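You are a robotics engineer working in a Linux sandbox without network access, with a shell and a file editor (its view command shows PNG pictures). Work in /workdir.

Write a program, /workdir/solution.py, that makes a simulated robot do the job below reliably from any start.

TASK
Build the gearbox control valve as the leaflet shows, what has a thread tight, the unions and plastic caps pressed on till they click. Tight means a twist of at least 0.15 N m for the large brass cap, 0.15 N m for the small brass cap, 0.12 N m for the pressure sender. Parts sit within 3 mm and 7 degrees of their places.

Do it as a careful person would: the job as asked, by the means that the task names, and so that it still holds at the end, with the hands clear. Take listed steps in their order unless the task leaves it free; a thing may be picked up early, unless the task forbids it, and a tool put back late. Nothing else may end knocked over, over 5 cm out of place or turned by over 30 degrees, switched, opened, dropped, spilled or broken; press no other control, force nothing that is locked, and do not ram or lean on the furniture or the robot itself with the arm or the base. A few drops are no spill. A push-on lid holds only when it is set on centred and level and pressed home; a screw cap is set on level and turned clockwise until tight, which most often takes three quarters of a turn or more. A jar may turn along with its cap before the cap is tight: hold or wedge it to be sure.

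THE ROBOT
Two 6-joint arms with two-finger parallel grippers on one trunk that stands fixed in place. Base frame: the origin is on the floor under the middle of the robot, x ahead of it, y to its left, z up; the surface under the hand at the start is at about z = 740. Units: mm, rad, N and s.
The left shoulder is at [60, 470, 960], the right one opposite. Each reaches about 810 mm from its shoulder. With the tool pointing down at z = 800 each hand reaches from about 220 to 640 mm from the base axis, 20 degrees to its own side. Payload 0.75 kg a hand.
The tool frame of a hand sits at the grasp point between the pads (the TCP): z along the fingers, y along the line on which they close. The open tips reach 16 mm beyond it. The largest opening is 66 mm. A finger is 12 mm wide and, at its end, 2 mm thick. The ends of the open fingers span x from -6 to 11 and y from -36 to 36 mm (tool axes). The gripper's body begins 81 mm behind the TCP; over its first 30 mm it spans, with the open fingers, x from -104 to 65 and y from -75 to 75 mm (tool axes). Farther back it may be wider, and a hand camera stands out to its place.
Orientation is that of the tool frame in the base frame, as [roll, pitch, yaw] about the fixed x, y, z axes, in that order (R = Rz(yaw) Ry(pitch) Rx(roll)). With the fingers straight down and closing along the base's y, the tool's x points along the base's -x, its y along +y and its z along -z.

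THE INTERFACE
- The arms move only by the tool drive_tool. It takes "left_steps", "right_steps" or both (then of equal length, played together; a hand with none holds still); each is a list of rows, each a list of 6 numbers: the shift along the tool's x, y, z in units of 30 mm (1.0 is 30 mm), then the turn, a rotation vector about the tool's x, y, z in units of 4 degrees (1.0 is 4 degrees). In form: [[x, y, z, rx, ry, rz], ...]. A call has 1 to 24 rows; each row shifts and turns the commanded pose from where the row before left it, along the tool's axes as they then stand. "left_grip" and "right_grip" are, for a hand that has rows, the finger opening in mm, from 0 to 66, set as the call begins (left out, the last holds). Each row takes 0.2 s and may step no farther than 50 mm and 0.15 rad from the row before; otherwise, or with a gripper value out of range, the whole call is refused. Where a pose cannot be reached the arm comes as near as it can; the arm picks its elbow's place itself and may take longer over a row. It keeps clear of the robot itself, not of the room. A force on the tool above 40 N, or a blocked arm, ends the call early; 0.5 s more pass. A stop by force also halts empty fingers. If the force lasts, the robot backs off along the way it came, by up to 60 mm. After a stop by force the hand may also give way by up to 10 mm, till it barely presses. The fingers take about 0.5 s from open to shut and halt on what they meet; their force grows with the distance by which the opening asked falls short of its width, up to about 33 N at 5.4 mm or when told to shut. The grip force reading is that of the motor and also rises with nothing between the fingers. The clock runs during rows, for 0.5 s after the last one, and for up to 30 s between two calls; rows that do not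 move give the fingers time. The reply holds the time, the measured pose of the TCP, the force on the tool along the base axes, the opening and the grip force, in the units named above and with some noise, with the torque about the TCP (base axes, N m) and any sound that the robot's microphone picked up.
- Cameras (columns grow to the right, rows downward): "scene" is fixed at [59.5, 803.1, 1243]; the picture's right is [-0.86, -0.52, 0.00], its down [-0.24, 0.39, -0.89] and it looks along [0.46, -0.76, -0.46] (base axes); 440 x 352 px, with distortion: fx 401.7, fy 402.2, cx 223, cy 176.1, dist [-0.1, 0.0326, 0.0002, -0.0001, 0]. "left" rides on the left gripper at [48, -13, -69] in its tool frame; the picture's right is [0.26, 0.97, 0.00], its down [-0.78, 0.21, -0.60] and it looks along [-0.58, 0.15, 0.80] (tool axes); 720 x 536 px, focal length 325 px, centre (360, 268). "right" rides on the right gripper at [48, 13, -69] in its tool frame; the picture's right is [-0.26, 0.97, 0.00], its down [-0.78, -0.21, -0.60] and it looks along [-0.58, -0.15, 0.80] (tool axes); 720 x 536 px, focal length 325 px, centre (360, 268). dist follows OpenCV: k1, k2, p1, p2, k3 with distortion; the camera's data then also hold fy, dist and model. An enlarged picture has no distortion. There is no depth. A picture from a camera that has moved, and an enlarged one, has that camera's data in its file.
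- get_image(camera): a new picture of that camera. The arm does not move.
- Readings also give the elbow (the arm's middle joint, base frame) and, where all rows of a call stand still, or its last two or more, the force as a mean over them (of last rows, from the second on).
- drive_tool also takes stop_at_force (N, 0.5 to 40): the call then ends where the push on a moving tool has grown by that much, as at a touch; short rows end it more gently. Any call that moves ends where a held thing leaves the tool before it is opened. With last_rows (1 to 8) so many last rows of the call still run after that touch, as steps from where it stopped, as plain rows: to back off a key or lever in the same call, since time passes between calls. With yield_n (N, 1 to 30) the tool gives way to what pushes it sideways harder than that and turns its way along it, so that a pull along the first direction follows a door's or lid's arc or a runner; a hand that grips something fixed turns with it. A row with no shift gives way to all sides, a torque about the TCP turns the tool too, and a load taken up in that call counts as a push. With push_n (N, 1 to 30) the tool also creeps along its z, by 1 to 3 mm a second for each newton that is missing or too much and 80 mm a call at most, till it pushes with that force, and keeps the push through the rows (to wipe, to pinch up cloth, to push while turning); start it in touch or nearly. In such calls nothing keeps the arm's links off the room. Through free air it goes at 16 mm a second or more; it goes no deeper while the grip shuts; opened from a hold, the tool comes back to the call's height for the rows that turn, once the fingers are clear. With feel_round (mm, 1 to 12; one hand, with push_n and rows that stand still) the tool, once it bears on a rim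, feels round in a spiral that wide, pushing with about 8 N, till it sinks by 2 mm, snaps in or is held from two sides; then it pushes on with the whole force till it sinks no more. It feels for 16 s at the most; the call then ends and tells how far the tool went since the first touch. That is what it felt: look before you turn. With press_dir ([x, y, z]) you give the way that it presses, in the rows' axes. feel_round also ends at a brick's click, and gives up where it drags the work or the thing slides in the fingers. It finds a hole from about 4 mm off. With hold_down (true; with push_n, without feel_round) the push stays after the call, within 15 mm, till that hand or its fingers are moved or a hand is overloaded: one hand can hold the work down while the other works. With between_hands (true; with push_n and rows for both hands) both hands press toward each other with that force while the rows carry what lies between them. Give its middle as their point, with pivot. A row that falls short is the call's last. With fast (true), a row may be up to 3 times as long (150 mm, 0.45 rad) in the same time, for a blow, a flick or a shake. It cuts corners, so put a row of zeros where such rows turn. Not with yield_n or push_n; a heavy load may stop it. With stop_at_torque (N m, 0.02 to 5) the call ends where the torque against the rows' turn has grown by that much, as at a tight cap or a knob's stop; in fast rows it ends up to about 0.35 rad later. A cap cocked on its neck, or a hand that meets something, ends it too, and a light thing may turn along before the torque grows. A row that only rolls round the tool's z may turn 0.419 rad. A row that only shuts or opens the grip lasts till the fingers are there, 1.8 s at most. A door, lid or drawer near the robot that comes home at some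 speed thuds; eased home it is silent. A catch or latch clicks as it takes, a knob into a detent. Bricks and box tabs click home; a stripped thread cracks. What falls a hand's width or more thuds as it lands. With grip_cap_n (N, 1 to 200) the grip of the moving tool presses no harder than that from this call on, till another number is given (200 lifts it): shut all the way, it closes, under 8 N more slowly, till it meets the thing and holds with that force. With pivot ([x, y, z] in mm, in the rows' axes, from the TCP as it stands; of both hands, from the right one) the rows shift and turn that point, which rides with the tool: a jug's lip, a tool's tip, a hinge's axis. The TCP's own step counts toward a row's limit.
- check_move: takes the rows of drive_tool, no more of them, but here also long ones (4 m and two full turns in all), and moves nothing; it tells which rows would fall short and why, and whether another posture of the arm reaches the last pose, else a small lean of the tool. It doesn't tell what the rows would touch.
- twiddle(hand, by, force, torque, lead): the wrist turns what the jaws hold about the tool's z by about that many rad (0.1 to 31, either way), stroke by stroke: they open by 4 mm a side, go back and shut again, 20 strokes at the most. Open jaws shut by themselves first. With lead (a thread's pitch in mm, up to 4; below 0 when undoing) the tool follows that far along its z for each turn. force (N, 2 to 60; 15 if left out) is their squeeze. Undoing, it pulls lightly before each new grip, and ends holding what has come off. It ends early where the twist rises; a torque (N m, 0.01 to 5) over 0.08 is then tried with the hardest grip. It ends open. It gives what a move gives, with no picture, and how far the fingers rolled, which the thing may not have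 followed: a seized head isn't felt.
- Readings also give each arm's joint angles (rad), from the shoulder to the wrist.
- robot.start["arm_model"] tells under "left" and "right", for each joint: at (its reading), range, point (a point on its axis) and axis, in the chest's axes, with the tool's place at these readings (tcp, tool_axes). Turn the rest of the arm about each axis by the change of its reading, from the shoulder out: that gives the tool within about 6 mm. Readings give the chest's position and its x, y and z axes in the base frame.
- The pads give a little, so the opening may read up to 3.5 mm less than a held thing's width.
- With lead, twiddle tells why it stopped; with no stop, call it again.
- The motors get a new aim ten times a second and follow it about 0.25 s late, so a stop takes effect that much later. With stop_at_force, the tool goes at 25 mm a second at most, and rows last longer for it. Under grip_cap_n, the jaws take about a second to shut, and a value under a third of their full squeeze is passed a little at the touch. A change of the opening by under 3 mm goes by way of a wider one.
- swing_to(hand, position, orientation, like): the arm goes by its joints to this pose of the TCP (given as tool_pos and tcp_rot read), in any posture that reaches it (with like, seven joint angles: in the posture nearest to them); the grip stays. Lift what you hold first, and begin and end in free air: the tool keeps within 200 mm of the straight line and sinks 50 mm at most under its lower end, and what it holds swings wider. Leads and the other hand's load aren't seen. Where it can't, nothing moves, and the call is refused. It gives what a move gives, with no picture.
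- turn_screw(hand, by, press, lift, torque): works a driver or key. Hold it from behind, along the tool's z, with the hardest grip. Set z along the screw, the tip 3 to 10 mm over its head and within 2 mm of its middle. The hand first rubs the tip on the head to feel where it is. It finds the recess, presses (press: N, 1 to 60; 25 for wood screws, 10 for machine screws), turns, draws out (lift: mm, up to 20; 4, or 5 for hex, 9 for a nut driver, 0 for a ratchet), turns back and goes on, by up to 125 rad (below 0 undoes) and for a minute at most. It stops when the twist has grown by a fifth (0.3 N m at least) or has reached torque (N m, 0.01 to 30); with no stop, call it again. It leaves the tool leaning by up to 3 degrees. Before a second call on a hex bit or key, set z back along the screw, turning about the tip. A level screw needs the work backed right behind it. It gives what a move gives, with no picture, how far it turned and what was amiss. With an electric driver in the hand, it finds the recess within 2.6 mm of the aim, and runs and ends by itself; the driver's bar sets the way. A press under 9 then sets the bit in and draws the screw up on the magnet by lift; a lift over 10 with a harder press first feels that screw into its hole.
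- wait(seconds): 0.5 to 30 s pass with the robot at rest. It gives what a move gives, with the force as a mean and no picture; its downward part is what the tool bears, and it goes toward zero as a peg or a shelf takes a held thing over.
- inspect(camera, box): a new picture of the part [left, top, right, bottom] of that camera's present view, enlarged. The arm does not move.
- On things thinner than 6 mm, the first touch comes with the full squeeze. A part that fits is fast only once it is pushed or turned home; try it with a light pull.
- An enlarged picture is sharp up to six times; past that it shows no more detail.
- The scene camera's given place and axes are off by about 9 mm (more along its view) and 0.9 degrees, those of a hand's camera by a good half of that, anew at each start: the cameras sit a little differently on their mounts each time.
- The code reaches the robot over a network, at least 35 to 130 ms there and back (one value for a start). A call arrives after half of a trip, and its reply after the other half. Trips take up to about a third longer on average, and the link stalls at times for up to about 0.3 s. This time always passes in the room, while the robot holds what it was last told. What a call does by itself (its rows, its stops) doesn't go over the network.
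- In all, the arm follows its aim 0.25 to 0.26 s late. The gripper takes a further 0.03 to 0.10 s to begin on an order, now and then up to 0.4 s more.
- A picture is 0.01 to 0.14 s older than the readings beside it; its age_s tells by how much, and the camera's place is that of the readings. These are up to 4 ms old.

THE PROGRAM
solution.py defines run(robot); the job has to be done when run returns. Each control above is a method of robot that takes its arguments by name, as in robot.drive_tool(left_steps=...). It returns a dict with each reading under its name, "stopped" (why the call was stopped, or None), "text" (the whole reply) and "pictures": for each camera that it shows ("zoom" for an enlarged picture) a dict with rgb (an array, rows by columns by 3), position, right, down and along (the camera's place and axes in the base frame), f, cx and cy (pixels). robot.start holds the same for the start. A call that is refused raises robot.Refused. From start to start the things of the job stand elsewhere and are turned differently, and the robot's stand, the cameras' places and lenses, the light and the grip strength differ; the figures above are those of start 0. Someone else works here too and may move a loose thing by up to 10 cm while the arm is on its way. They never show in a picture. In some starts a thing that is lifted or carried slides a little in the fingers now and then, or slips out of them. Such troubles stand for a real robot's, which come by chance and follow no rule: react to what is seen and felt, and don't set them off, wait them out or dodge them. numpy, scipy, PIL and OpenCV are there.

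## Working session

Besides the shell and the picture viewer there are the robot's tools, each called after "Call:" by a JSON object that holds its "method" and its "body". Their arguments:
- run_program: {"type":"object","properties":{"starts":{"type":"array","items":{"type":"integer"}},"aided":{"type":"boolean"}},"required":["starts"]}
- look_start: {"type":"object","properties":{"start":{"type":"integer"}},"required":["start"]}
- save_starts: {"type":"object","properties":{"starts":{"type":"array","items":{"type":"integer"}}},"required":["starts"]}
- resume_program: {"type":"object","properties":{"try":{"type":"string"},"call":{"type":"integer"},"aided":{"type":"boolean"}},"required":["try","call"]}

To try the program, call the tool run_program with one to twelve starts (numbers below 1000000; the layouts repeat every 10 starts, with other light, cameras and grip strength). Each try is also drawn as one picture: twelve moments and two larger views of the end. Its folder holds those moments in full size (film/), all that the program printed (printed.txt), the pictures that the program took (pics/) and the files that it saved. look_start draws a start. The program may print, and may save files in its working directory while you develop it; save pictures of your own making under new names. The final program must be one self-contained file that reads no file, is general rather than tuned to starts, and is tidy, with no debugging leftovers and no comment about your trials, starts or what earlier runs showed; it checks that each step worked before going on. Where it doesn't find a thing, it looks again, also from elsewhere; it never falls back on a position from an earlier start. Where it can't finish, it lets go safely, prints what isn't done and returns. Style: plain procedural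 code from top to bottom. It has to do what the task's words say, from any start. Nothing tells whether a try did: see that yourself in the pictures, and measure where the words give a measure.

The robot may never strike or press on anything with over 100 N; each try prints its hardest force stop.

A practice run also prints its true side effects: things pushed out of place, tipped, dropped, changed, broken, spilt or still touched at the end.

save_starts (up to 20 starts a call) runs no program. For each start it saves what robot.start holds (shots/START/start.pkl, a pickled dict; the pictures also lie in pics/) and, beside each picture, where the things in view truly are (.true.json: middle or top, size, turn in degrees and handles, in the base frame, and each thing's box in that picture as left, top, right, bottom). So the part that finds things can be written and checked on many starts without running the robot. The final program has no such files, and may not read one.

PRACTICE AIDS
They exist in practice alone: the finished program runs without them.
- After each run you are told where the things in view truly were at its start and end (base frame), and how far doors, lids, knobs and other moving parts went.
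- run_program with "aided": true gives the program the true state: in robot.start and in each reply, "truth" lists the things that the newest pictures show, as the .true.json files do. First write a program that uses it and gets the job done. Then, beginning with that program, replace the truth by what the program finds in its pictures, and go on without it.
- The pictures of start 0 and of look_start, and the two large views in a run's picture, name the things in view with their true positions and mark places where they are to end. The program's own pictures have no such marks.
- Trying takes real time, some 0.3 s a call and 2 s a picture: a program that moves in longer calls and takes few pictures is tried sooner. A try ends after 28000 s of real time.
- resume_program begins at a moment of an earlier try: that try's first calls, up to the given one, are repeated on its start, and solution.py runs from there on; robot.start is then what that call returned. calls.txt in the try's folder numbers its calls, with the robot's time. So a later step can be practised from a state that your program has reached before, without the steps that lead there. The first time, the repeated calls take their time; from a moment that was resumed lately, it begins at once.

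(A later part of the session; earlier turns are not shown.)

```bash
cd /workdir; cmp solution.py /tmp/final_a.py && echo same; wc -l solution.py; ls runs | grep ^027; ls runs/027_start219; head -30 runs/027_start219/calls.txt; cat runs/027_start219/printed.txt
```

```text
same
1839 solution.py
027_start210
027_start211
027_start212
027_start213
027_start214
027_start215
027_start216
027_start217
027_start218
027_start219
027_start227
027_start228
calls.txt
film
film.png
pics
printed.txt
solution.py
1 4.0 s drive_tool
2 4.1 s get_image
3 6.2 s drive_tool
4 6.3 s get_image
5 9.7 s drive_tool
6 9.8 s get_image
7 11.9 s drive_tool
8 12.0 s get_image
9 15.1 s drive_tool
10 15.2 s get_image
11 19.0 s drive_tool
12 19.1 s get_image
13 24.2 s drive_tool
14 24.5 s get_image
15 31.3 s drive_tool
16 31.4 s get_image
17 35.5 s drive_tool
18 35.6 s get_image
19 39.4 s drive_tool
20 39.5 s get_image
21 43.5 s drive_tool
22 43.6 s get_image
23 47.5 s drive_tool
24 47.6 s get_image
25 53.8 s drive_tool
26 53.9 s get_image
27 58.8 s drive_tool
28 58.9 s get_image
29 63.6 s drive_tool
30 66.3 s drive_tool
The valve is built.
```

```bash
cd /workdir; sed -n 1,620p solution.py
```

```text
"""Builds the gearbox control valve.

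Units are mm, rad and N, except where a name says degrees. Poses are (position, rotation matrix) in the
base frame. The joint readings are off by some degrees, so both arms first calibrate themselves on the
valve block, the two boards and their own fingertips; all later poses are true ones.
"""
import cv2
import numpy as np
from scipy.optimize import least_squares
from scipy.spatial.transform import Rotation

HANDS = ("left", "right")
UP = np.array([0.0, 0.0, 1.0])
TABLE_Z = 740.0


class Trouble(Exception):
    """A step did not work."""


# ---------------------------------------------------------------- arm geometry

SHOULDER = {"left": np.array([60.0, 470.0, 960.0]), "right": np.array([60.0, -470.0, 960.0])}
UPPER_ARM, FOREARM, HAND_LENGTH = np.array([59.55, 0.0, 300.0]), 300.0, 199.8
JOINT_SIGN = {"left": np.array([-1, 1, 1, -1, 1, -1]), "right": np.ones(6)}
JOINT_STIFFNESS = np.array([43, 265, 227, 10.4, 37, 10.4])  # N m per rad
FULL_REACH = 582.0
ARM = {}
SOUNDS = []


def rot_z(angle):
    c, s = np.cos(angle), np.sin(angle)
    return np.array([[c, -s, 0], [s, c, 0], [0, 0, 1.0]])


def rot_y(angle):
    c, s = np.cos(angle), np.sin(angle)
    return np.array([[c, 0, s], [0, 1.0, 0], [-s, 0, c]])


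def rot(vector):
    return cv2.Rodrigues(np.asarray(vector, float))[0]


def rot_vector(R):
    return Rotation.from_matrix(R).as_rotvec()


def yaw_of(R):
    return np.degrees(np.arctan2(R[1, 0], R[0, 0]))


def raised(pose, height):
    return pose[0] + height * UP, pose[1]


def leaning(yaw, lean):
    """Fingers down, but leaning so that they point away along yaw (both in degrees)."""
    return rot_z(np.radians(yaw)) @ rot_y(-np.radians(lean)) @ np.diag([-1.0, 1.0, -1.0])


def bearing(hand, point):
    """Direction from the shoulder to a point, in degrees."""
    return np.degrees(np.arctan2(point[1] - SHOULDER[hand][1], point[0] - SHOULDER[hand][0]))


def forward(hand, q):
    upper = rot_z(q[0]) @ rot_y(q[1])
    fore = upper @ rot_y(q[2])
    R = fore @ rot_z(q[3]) @ rot_y(q[4]) @ rot_z(q[5])
    return SHOULDER[hand] + upper @ UPPER_ARM + fore[:, 2] * FOREARM + R[:, 2] * HAND_LENGTH, R


def jacobian(hand, q):
    upper = rot_z(q[0]) @ rot_y(q[1])
    fore = upper @ rot_y(q[2])
    rolled = fore @ rot_z(q[3])
    along = (rolled @ rot_y(q[4]))[:, 2]
    wrist = along * HAND_LENGTH
    elbow = wrist + fore[:, 2] * FOREARM
    shoulder = elbow + upper @ UPPER_ARM
    axes = np.array([UP, upper[:, 1], upper[:, 1], fore[:, 2], rolled[:, 1], along])
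    return np.vstack([np.cross(axes, [shoulder, shoulder, elbow, wrist, wrist, wrist]).T, axes.T])


def stretch(hand, p, R):
    """Distance from the shoulder to the wrist."""
    return np.linalg.norm(p - R[:, 2] * HAND_LENGTH - SHOULDER[hand])


def inverse(hand, p, R):
    wrist = p - R[:, 2] * HAND_LENGTH - SHOULDER[hand]
    upper, kink = np.linalg.norm(UPPER_ARM), np.arctan2(UPPER_ARM[0], UPPER_ARM[2])
    bend = np.arccos(np.clip((wrist @ wrist - upper**2 - FOREARM**2) / (2 * upper * FOREARM), -1, 0.993))
    base = np.arctan2(wrist[1], wrist[0])
    lift = np.arctan2(np.hypot(wrist[0], wrist[1]), wrist[2]) - kink
    lift -= np.arctan2(FOREARM * np.sin(bend), upper + FOREARM * np.cos(bend))
    M = (rot_z(base) @ rot_y(lift + bend + kink)).T @ R
    return np.array([base, lift, bend + kink, np.arctan2(M[1, 2], M[0, 2]), np.arccos(np.clip(M[2, 2], -1, 1)),
                     np.arctan2(M[2, 1], -M[2, 0])])


def gravity_load(q):
    """Rough torque of the arm's own weight on each joint, in N m."""
    upper, fore = q[1] + 0.196, q[1] + q[2]
    outward = np.sin(fore) * np.cos(q[4]) + np.cos(fore) * np.sin(q[4]) * np.cos(q[3])
    pitch = np.cos(fore) * np.sin(q[4]) + np.sin(fore) * np.cos(q[4]) * np.cos(q[3])
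    elbow = 3.7 * np.sin(fore) + 0.8 * outward
    return np.array([0, 6.0 * np.sin(upper) + elbow, elbow, -0.8 * np.sin(fore) * np.sin(q[4]) * np.sin(q[3]), 0.8 * pitch, 0])


def true_joints(q, errors):
    """errors: 6 joint offsets, 6 sags per N m, then the camera mount's turn and shift."""
    return q + errors[:6] + errors[6:12] * gravity_load(q)


def true_pose(hand, q=None):
    return forward(hand, true_joints(ARM[hand]["q"] if q is None else q, ARM[hand]["errors"]))


def joints_for(hand, p, R):
    """The joint readings at which the tool truly has this pose."""
    wanted = q = inverse(hand, p, R)
    for _ in range(3):
        q = q + wanted - true_joints(q, ARM[hand]["errors"])
    return q


def refined_joints(hand, q, pose):
    """Joint angles near q that agree with a read pose, which has more digits."""
    p, R = forward(hand, q)
    weight = np.array([16, 16, 16, 1500, 1500, 1500])
    miss = np.r_[pose[0] - p, rot_vector(pose[1] @ R.T)] * weight
    A = np.vstack([jacobian(hand, q) * weight[:, None], np.eye(6) * 2500])
    return q + np.linalg.lstsq(A, np.r_[miss, np.zeros(6)], rcond=None)[0]


def note_readings(reply):
    for hand in HANDS:
        q = np.array(reply[hand + "_joint angles"])[[0, 1, 3, 4, 5, 6]] * JOINT_SIGN[hand]
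        pose = np.array(reply[hand + "_tool_pos"]), Rotation.from_euler("xyz", reply[hand + "_tcp_rot"]).as_matrix()
        ARM[hand].update(q=refined_joints(hand, q, pose), width=reply[hand + "_width"])
    if reply.get("heard"):
        SOUNDS.append(str(reply["heard"]))


def clicks():
    """How many catches have been heard to take, less those heard to come loose again."""
    return sum(sound.count("snap") + sound.count("click") - sound.count("pop") for sound in SOUNDS)


def awkwardness(hand, p, R):
    """Above 0 where the arm is overstretched or its wrist nearly straight or twisted far round."""
    q = inverse(hand, p, R)
    return max((stretch(hand, p, R) - FULL_REACH) / 50, 0.33 - q[4], abs(q[3]) - 2.0, abs(q[5]) - 2.7)


# ---------------------------------------------------------------- moving

def begin_arms(start):
    for hand in HANDS:
        p, R = forward(hand, np.array(start["arm_model"][hand]["at"])[[0, 1, 3, 4, 5, 6]] * JOINT_SIGN[hand])
        picture = start["pictures"][hand]
        ARM[hand] = {"errors": np.zeros(18), "command": (p, R), "heading": np.zeros(6), "held": None,
                     "mount": (R.T @ (picture["position"] - p), R.T @ camera_axes(picture))}
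    note_readings(start)


def joint_lag(q, heading):
    """Friction keeps each joint behind its command, by an amount that depends on the way it is going."""
    load = gravity_load(q)[1]
    lag = -heading * np.array([2.5, 0, 5.5, 1.5, 2.5, 2.5])
    lag[1] = np.interp(heading[1], [-1, 1], [4.2 * load - 2, 1.5 * load - 19])
    return lag / 1000


def drive(robot, hand, rows, grip=None, **options):
    if grip is not None:
        options[hand + "_grip"] = float(np.clip(grip, 0, 66))
    for first in range(0, len(rows), 24):
        try:
            reply = robot.drive_tool(**{hand + "_steps": rows[first:first + 24]}, **options)
        except robot.Refused as refusal:
            raise Trouble(f"a move was refused: {refusal}")
        note_readings(reply)
        if reply["stopped"]:
            break
    if reply["stopped"]:
        ARM[hand]["command"] = forward(hand, ARM[hand]["q"])
    ARM[hand]["force"], ARM[hand]["torque"] = np.array(reply[hand + "_wrist_force"]), np.array(reply[hand + "_wrist_torque"])
    return reply


def hold_still(robot, hand, rows, **options):
    return drive(robot, hand, [[0.0] * 6] * rows, **options)


def send(robot, hand, commands, rest=1, **options):
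    """Drives through a list of commanded poses."""
    p, R = ARM[hand]["command"]
    rows = []
    for p_next, R_next in commands:
        turn = rot_vector(R.T @ R_next)
        parts = int(max(np.linalg.norm(p_next - p) / 48, np.linalg.norm(turn) / 0.14)) + 1
        shift = (p_next - p) / parts
        for _ in range(parts):
            rows.append((R.T @ shift / 30).tolist() + (np.degrees(turn) / parts / 4).tolist())
            R = R @ rot(turn / parts)
        p = p_next
    ARM[hand]["command"] = p, R
    return drive(robot, hand, rows + [[0.0] * 6] * rest, **options)


def point_jacobian(hand, q, point):
    q = true_joints(q, ARM[hand]["errors"])
    J = jacobian(hand, q)
    J[:3] += np.cross(J[3:].T, forward(hand, q)[1] @ point).T
    return J


def follow(robot, hand, path, press=None, **options):
    """Moves through a list of joint readings. press is (point of the tool, downward force) for a move in contact.
    In free air, what is missed at the end corrects the next move."""
    arm = ARM[hand]
    last, commands = arm["q"].copy(), []
    for q in path:
        moves = np.abs(q - last) > np.array([0.5, 1.5, 2, 3, 3, 3]) / 1000
        arm["heading"] = np.where(moves, np.sign(q - last), arm["heading"])
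        last[moves] = q[moves]
        beyond = 0 if press is None else -press[1] * point_jacobian(hand, q, press[0])[2] / 1000 / JOINT_STIFFNESS
        commands.append(forward(hand, q - joint_lag(q, arm["heading"]) + beyond))
    reply = send(robot, hand, commands, **options)
    if press is None:
        if reply["stopped"]:
            raise Trouble(f"the {hand} arm was stopped: {reply['stopped']}")
        (p, R), (p_meant, R_meant) = forward(hand, arm["q"]), forward(hand, path[-1])
        arm["command"] = arm["command"][0] + 0.7 * (p - p_meant), rot(0.6 * rot_vector(R @ R_meant.T)) @ arm["command"][1]
    return reply


def line(hand, start, end, step=20.0):
    turn = rot_vector(start[1].T @ end[1])
    count = int(max(np.linalg.norm(end[0] - start[0]) / step, np.linalg.norm(turn) / 0.09)) + 1
    return [joints_for(hand, start[0] + (end[0] - start[0]) * k / count, start[1] @ rot(turn * k / count)) for k in range(1, count + 1)]


def move(robot, hand, pose, step=20.0, **options):
    """A straight line to a true pose."""
    return follow(robot, hand, line(hand, true_pose(hand), pose, step), **options)


def travel(robot, hand, pose, height=0.0, **options):
    """A long way to a true pose: up to a height, across by turning the joints evenly, and down."""
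    start = true_pose(hand)
    first, last = [(np.r_[p[:2], max(p[2], height)], R) for p, R in (start, pose)]
    path = line(hand, start, first) if first[0][2] > start[0][2] + 3 else [ARM[hand]["q"]]
    q_first, q_last = path[-1], joints_for(hand, *last)
    count = int(max(np.linalg.norm(last[0] - first[0]) / 36, np.abs(q_last - q_first).max() / 0.11)) + 2
    for share in np.linspace(0, 1, count + 1)[1:]:
        p, R = true_pose(hand, q_first + (q_last - q_first) * share)
        path.append(joints_for(hand, np.r_[p[:2], max(p[2], min(first[0][2], last[0][2]))], R))
    if last[0][2] > pose[0][2]:
        path += line(hand, last, pose)
    return follow(robot, hand, path, **options)


def place_of(hand, point):
    p, R = true_pose(hand)
    return p + R @ point


def arm_axes(hand, point):
    """Columns: away from the shoulder, across the arm, up."""
    return rot_z(np.radians(bearing(hand, point)))


def steer(robot, hand, point, goal, step, slope=0.0):
    """One step of a point of the tool up or down, toward a line that rises from a goal and leans outward by slope.
    The step is a pure shift, since every small turn of the tool upsets its place by a millimetre."""
    arm, axes = ARM[hand], arm_axes(hand, goal)
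    out, across, height = axes.T @ (place_of(hand, point) - goal)
    sideways = -0.6 * across
    if abs(across) > 0.4 and np.sign(sideways) != arm["heading"][0]:
        arm["heading"][0] = np.sign(sideways)
        sideways += 1.4 * np.sign(sideways)
    outward = slope * step - (0.5 if slope else 0.15) * (out - slope * height)
    p, R = arm["command"]
    rows = 1 + int(abs(step) / 3)
    send(robot, hand, [(p + axes @ [outward, sideways, step] * k / rows, R) for k in range(1, rows + 1)], rest=0)


def lower(robot, hand, point, goal, slope=0.0, beyond=0.0):
    """Lets a point of the tool down to a goal, or a little beyond it, in small steps. False if it comes to bear first."""
    behind = 0.0
    for _ in range(int((place_of(hand, point)[2] - goal[2]) / 2) + 8):
        height = place_of(hand, point)[2] - goal[2] + beyond
        if height < 0.5:
            return True
        step = min(2.2, height + 0.6)
        steer(robot, hand, point, goal, -step, slope)
        behind = 0.7 * behind + step - (height - (place_of(hand, point)[2] - goal[2] + beyond))
        if behind > 2.5 and ARM[hand]["force"][2] > 3.5:
            break
    return False


def lift(robot, hand, point, height):
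    """Draws a point of the tool straight up in small steps. False if it is held back."""
    start = place_of(hand, point)
    bear(robot, hand, point, raised(true_pose(hand), 3), -0.1)
    for _ in range(int(height / 4) + 6):
        if place_of(hand, point)[2] > start[2] + height:
            return True
        if ARM[hand]["force"][2] < -12:
            break
        steer(robot, hand, point, start, 4.0)
    return False


def bear(robot, hand, point, pose, force, **options):
    """In contact, heads for a pose close by and presses down with a point of the tool.
    The elbow keeps still, as the friction would upset the force; the wrist makes up for it."""
    arm = ARM[hand]
    J, weight = point_jacobian(hand, arm["q"], point), np.array([1, 1, 1, 60, 60, 60])
    miss = np.r_[pose[0] + pose[1] @ point - place_of(hand, point), rot_vector(pose[1] @ true_pose(hand)[1].T)]
    change = np.linalg.lstsq(J * weight[:, None] * [1, 1, 0, 1, 1, 1], miss * weight, rcond=None)[0]
    arm["heading"] = np.array([0, np.sign(force), 0, 0, 0, 0.0])
    q = arm["q"] + change - joint_lag(arm["q"], arm["heading"]) - force * J[2] / 1000 / JOINT_STIFFNESS
    return send(robot, hand, [forward(hand, q)], **options)


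def sink(robot, hand, point, pose, force):
    """Presses the tool down toward a pose with no more than about that force, or till something clicks.
    Returns the height that is left."""
    load, resting, fallen, goal, heard, clicked = 0.1, 0, 0.0, pose[0] + pose[1] @ point, len(SOUNDS), clicks()
    height = place_of(hand, point)[2] - goal[2]
    for _ in range(30):
        if height < 0.7 or resting == 2 or len(SOUNDS) > heard and clicks() >= clicked:
            break
        if fallen > 1.5 and height > 7:
            follow(robot, hand, [joints_for(hand, *raised(pose, height - 5))], press=(point, load))
        else:
            bear(robot, hand, point, raised(pose, max(height - 2.5, 0)), load)
        fallen = height - (place_of(hand, point)[2] - goal[2])
        height -= fallen
        resting = resting + 1 if fallen < 0.3 and load >= force else 0
        load = np.clip(load + (min(1 + load / 4, 1.6) if fallen < 1 else min(3 - fallen, 0) / 2), 0.1, force)
    return height


def push(robot, hand, point, forces, done):
    """Pushes straight down with a point of the tool, with one force after another till done() is true, and eases off again.
    Each joint's command leads by just the share of the load that it has to bear, so that nothing is pushed sideways."""
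    relaxed = ARM[hand]["command"]
    lead = -point_jacobian(hand, ARM[hand]["q"], point)[2] / 1000 / JOINT_STIFFNESS
    for force in forces:
        reply = send(robot, hand, [forward(hand, inverse(hand, *relaxed) + force * lead)], rest=0)
        if done() or reply["stopped"]:
            break
    send(robot, hand, [relaxed])


# ---------------------------------------------------------------- fitting edge models to pictures
# An edge model is (points, tangents, polarity). Polarity +1 means that the picture is brighter to the
# right of the tangent, -1 darker, 0 either.

def camera_axes(picture):
    u, _, v = np.linalg.svd(np.array([picture["right"], picture["down"], picture["along"]]).T)
    return u @ v


def camera_mount(hand, errors=None):
    errors = ARM[hand]["errors"] if errors is None else errors
    p, R = ARM[hand]["mount"]
    return p + errors[15:18], rot(errors[12:15]) @ R


def camera_pose(view, errors=None):
    errors = ARM[view["hand"]]["errors"] if errors is None else errors
    return compose(forward(view["hand"], true_joints(view["q"], errors)), camera_mount(view["hand"], errors))


def compose(outer, inner):
    return outer[0] + outer[1] @ inner[0], outer[1] @ inner[1]


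def relative(frame, pose):
    return frame[1].T @ (pose[0] - frame[0]), frame[1].T @ pose[1]


def make_view(hand, picture):
    rgb = picture["rgb"].astype(np.float32)
    return {"hand": hand, "q": ARM[hand]["q"], "width": ARM[hand]["width"], "f": picture["f"],
            "centre": np.array([picture["cx"], picture["cy"]]) - 0.5, "rgb": rgb, "smooth": cv2.GaussianBlur(rgb, (0, 0), 0.8)}


def look(robot, hand):
    view = make_view(hand, robot.get_image(camera=hand)["pictures"][hand])
    view["hidden"] = finger_mask(view)
    return view


def project(view, pose, points):
    """Pixels and depths of a thing's points; pose is the thing's pose in the camera's frame."""
    seen = points @ pose[1].T + pose[0]
    depth = np.maximum(seen[:, 2], 1.0)
    return seen[:, :2] / depth[:, None] * view["f"] + view["centre"], depth


def segment(a, b, count, polarity=0):
    a, b = np.array(a, float), np.array(b, float)
    points = a + np.outer((np.arange(count) + 0.5) / count, b - a)
    return points, np.tile((b - a) / np.linalg.norm(b - a), (count, 1)), np.full(count, polarity)


def circle(centre, radius, count, polarity=0):
    a = np.arange(count) * 2 * np.pi / count
    return centre + radius * np.c_[np.cos(a), np.sin(a), 0 * a], np.c_[-np.sin(a), np.cos(a), 0 * a], np.full(count, polarity)


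def joined(edges):
    return tuple(np.concatenate(column) for column in zip(*edges))


def some(edges, keep):
    return tuple(column[keep] for column in edges)


def in_picture(view, pixels):
    return ((pixels > 4) & (pixels < np.array(view["rgb"].shape[1::-1]) - 5)).all(-1)


def outline(view, pose, edges):
    """The edges that fall in the free part of the picture, with their pixels and normals there."""
    pixels, depth = project(view, pose, edges[0])
    keep = (depth > 15) & in_picture(view, pixels)
    if "hidden" in view:
        keep[keep] = ~view["hidden"][pixels[keep, 1].astype(int), pixels[keep, 0].astype(int)]
    edges, pixels = some(edges, keep), pixels[keep]
    tangent = project(view, pose, edges[0] + 0.1 * edges[1])[0] - pixels
    tangent /= np.linalg.norm(tangent, axis=1)[:, None] + 1e-12
    return edges, pixels, np.c_[-tangent[:, 1], tangent[:, 0]]


def sample(image, pixels):
    pixels = pixels.astype(np.float32)
    return cv2.remap(image, pixels[..., 0], pixels[..., 1], cv2.INTER_LINEAR, borderMode=cv2.BORDER_REPLICATE)


def nearest_edges(view, pixels, normals, polarity, reach):
    """Distance along each normal to the best edge within reach, and that edge's strength."""
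    steps = np.arange(-reach - 1, reach + 1.01, 0.5)
    line = pixels[:, None] + normals[:, None] * steps[None, :, None]
    aside = np.c_[-normals[:, 1], normals[:, 0]][:, None]
    profile = sum(sample(view["smooth"], line + aside * k) for k in (-1, 0, 1)) / 3
    slope, steps = profile[:, 2:] - profile[:, :-2], steps[1:-1]
    strength = np.where(polarity[:, None] == 0, np.sqrt((slope**2).mean(2) + 3 * slope.var(2)), slope.mean(2) * polarity[:, None])
    middle = strength[:, 1:-1]
    peak = (middle >= strength[:, 2:]) & (middle > strength[:, :-2])
    merit = peak * np.sqrt(np.maximum(middle, 0)) * np.exp(-0.5 * (steps[1:-1] / (0.8 * reach))**2)
    best, row = merit.argmax(1) + 1, np.arange(len(pixels))
    a, b, c = strength[row, best - 1], strength[row, best], strength[row, best + 1]
    return steps[best] + np.clip(0.25 * (a - c) / np.minimum(a - 2 * b + c, -1e-6), -0.5, 0.5), b * (merit.max(1) > 0)


def nudged(pose, change):
    """A pose shifted and turned in its own axes."""
    return pose[0] + pose[1] @ change[:3], pose[1] @ rot(change[3:])


def difference(pose, other):
    p, R = relative(pose, other)
    return np.r_[p, rot_vector(R)]


def fit_edges(shots, pose, doubt, reaches, expected=None):
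    """Fits a thing's pose. shots are (view, camera pose, edge model as a function of the camera's place in the
    thing's frame); doubt is how far the six pose values may lie from the expected ones, in the thing's axes.
    Returns the pose, the share and the number of edge points that agree, and their information matrix."""
    expected = pose if expected is None else expected
    stiffness = np.diag(1 / np.array(doubt, float)**2)
    share, count, information = 0.0, 0, np.zeros((6, 6))
    for reach in reaches:
        matches, total = [], 0
        for view, camera, model in shots:
            edges, pixels, normals = outline(view, relative(camera, pose), model(relative(pose, camera)[0]))
            total += len(pixels)
            if len(pixels):
                distance, strength = nearest_edges(view, pixels, normals, edges[2], reach)
                good = strength > 2.0
                matches.append((view, camera, edges[0][good], (pixels + normals * distance[:, None])[good], normals[good]))
        if sum(len(match[2]) for match in matches) < 8:
            return pose, 0.0, 0, np.zeros((6, 6))
        for _ in range(4):
            misses, slopes = [], []
            for view, camera, points, found, normals in matches:
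                p, R = relative(camera, pose)
                pixels, depth = project(view, (p, R), points)
                pull = np.c_[normals * view["f"], -((pixels - view["centre"]) * normals).sum(1)] / depth[:, None] @ R
                misses.append(((found - pixels) * normals).sum(1))
                slopes.append(np.c_[pull, np.cross(points, pull)])
            miss, slope = np.concatenate(misses), np.vstack(slopes)
            weight = 1 / (1 + (miss / max(0.4, reach / 4))**2) / max(1.0, reach / 3)**2
            information = slope.T @ (slope * weight[:, None])
            pull = slope.T @ (miss * weight) + stiffness @ difference(pose, expected)
            pose = nudged(pose, np.linalg.solve(information + stiffness, pull))
        count = int((np.abs(miss) < 0.9).sum())
        share = count / total
    return pose, share, count, information


def slopes_of(view):
    """For each pixel, the squares and the product of the picture's slopes across and down, and whether it is free."""
    if "slopes" not in view:
        light = cv2.GaussianBlur(np.sqrt(view["rgb"] + 4), (0, 0), 1.3)
        across, down = cv2.Sobel(light, -1, 1, 0), cv2.Sobel(light, -1, 0, 1)
        view["slopes"] = np.dstack([(across**2).sum(2), (down**2).sum(2), (across * down).sum(2), 1 - view["hidden"]]).astype(np.float32)
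    return view["slopes"]


def edge_scores(view, pose, edges, shifts):
    """How well the edges match the picture for each shift of the thing (in its own axes), from 0 to 1."""
    pixels = project(view, pose, edges[0])[0]
    tangent = project(view, pose, edges[0] + 0.1 * edges[1])[0] - pixels
    u, v = (tangent / (np.linalg.norm(tangent, axis=1)[:, None] + 1e-12)).T
    pixels = project(view, pose, (edges[0] + shifts[:, None]).reshape(-1, 3))[0].reshape(len(shifts), -1, 2)
    xx, yy, xy, free = sample(slopes_of(view), np.clip(pixels, -9, 9999)).transpose(2, 0, 1)
    free = free * in_picture(view, pixels)
    crosswise, lengthwise = xx * v**2 + yy * u**2 - 2 * xy * u * v, xx * u**2 + yy * v**2 + 2 * xy * u * v
    match = np.maximum(crosswise - 4 * lengthwise, 0) / (crosswise + lengthwise + 1.5)
    return (match * free).sum(1) / (free.sum(1) + 0.15 * len(u))


def best_shifts(scores, shifts, apart, count):
    chosen = []
    for _ in range(count):
        chosen.append(shifts[scores.argmax()])
        scores = np.where(np.linalg.norm(shifts - chosen[-1], axis=1) < apart, -1, scores)
    return chosen


# ---------------------------------------------------------------- the fingers as the camera sees them

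def finger_edges(width, eye):
    edges = []
    for side in (-1, 1):
        near, far, back, outer, outer_end = [
            (x, side * (width / 2 + y), z)
            for x, y, z in ((8.55, -0.04, 16), (-1.6, -0.04, 16), (-18.96, 4.84, -32.85), (8.14, 1.91, 16), (15.05, 16.88, -17.85))]
        edges.append(segment(outer, outer_end, 25, -side))
        if width / 2 - side * eye[1] > 6:
            edges += [segment(far, back, 25, side), some(segment(near, far, 10, side), slice(1, -1))]
    return joined(edges)


def finger_mask(view):
    """The pixels that the fingers cover, and a little more."""
    mask = np.zeros(view["rgb"].shape[:2], np.uint8)
    tool = relative(camera_mount(view["hand"]), (np.zeros(3), np.eye(3)))
    tip = [(8.55, 0, 16), (-1.6, 0, 16), (8.14, 1.9, 16), (-30, 8, -64), (21, 30, -48), (20, 4, -40)]
    knuckle = [(20, 1, -40), (27, 3, -48), (27, 40, -48), (22, 60, -60), (25, 1, -66), (-30, 8, -64), (-30, 60, -64)]
    for side in (-1, 1):
        for corners in (tip, knuckle):
            points = np.array([(x, side * (view["width"] / 2 + y), z) for x, y, z in corners])
            pixels = np.clip(project(view, tool, points)[0], -20000, 20000)
            cv2.fillConvexPoly(mask, cv2.convexHull(pixels.astype(np.int32)), 1)
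    margin = 2 * int(3 * view["f"] / 325) + 1
    return cv2.dilate(mask, np.ones((margin, margin), np.uint8)) > 0


def fit_fingers(views):
    """The tool's pose in the camera's frame, from pictures of the fingers at different openings."""
    nominal = relative(ARM[views[0]["hand"]]["mount"], (np.zeros(3), np.eye(3)))
    shifts = np.mgrid[-16:17:2, -14:15:1, -16:17:2].reshape(3, -1).T
    score = np.zeros(len(shifts))
    for view in views:
        light = cv2.GaussianBlur(np.log(view["rgb"].mean(2) + 10), (0, 0), 2.5)
        gradient = np.dstack([cv2.Sobel(light, -1, 1, 0), cv2.Sobel(light, -1, 0, 1)])
        edges, _, normals = outline(view, nominal, finger_edges(view["width"], ARM[view["hand"]]["mount"][0]))
        pixels = project(view, nominal, (edges[0] + shifts[:, None]).reshape(-1, 3))[0].reshape(len(shifts), -1, 2)
        score += (sample(gradient, pixels) * normals * edges[2][:, None]).sum((1, 2))
    origin = (np.zeros(3), np.eye(3))
    shots = [(view, origin, lambda eye, width=view["width"]: finger_edges(width, eye)) for view in views]
    guess = nudged(nominal, np.r_[shifts[score.argmax()], 0, 0, 0])
    return fit_edges(shots, guess, [8, 8, 8, 0.01, 0.01, 0.01], (10, 6, 3, 2), nominal)


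# ---------------------------------------------------------------- the block and the boards
# Their frames lie on their top faces, with x along the block's front to its right end and y to the rear.

BLOCK_HEIGHT, BOARD_HEIGHT = 55.0, 18.0
PORTS = {  # x, y, height of the rim, radius of the bore
    "spool": (-70, -12, 0, 11.2), "in": (0, -25, 0, 8.75), "out": (52, -25, 0, 6.15), "sender": (76, 22, 0, 7.15),
    "large": (-26, 22, 8, 10.2), "small": (28, 23, 8, 7.2)}
HALF_SIZE = {"left board": (100.0, 100.0), "right board": (100.0, 100.0), "block": (95.0, 45.0)}
FIXTURE_HEIGHT = {"block": BLOCK_HEIGHT, "left board": BOARD_HEIGHT, "right board": BOARD_HEIGHT}
FIXTURES = {}  # x, y, z, yaw of each
SIGHTINGS = []


def fixture_pose(name, values=None):
    values = FIXTURES[name] if values is None else values
    return values[:3], rot_z(values[3])


def block_edges(eye):
    edges = [circle(np.array([x, y, z]), radius, 28, 1) for x, y, z, radius in PORTS.values()]
    edges += [segment((-50, -45, 0), (90, -45, 0), 30), segment((95, -40, 0), (95, 40, 0), 20),
              segment((90, 45, 0), (-90, 45, 0), 36), segment((-95, 40, 0), (-95, -20, 0), 16)]
    if eye[1] < -65:
        label = [(-23.9, -45, -31.5), (76, -45, -31.5), (76, -45, -11.85), (-23.9, -45, -11.85)]
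        edges += [segment(label[k], label[(k + 1) % 4], 5 if k % 2 else 14, 1) for k in range(4)]
    return joined(edges)


def board_edges(name, eye):
    x, y = HALF_SIZE[name]
    corners = [(-x, -y, 0), (x, -y, 0), (x, y, 0), (-x, y, 0)]
    return joined([some(segment(corners[k], corners[(k + 1) % 4], 50), slice(3, -3)) for k in range(4)])
```

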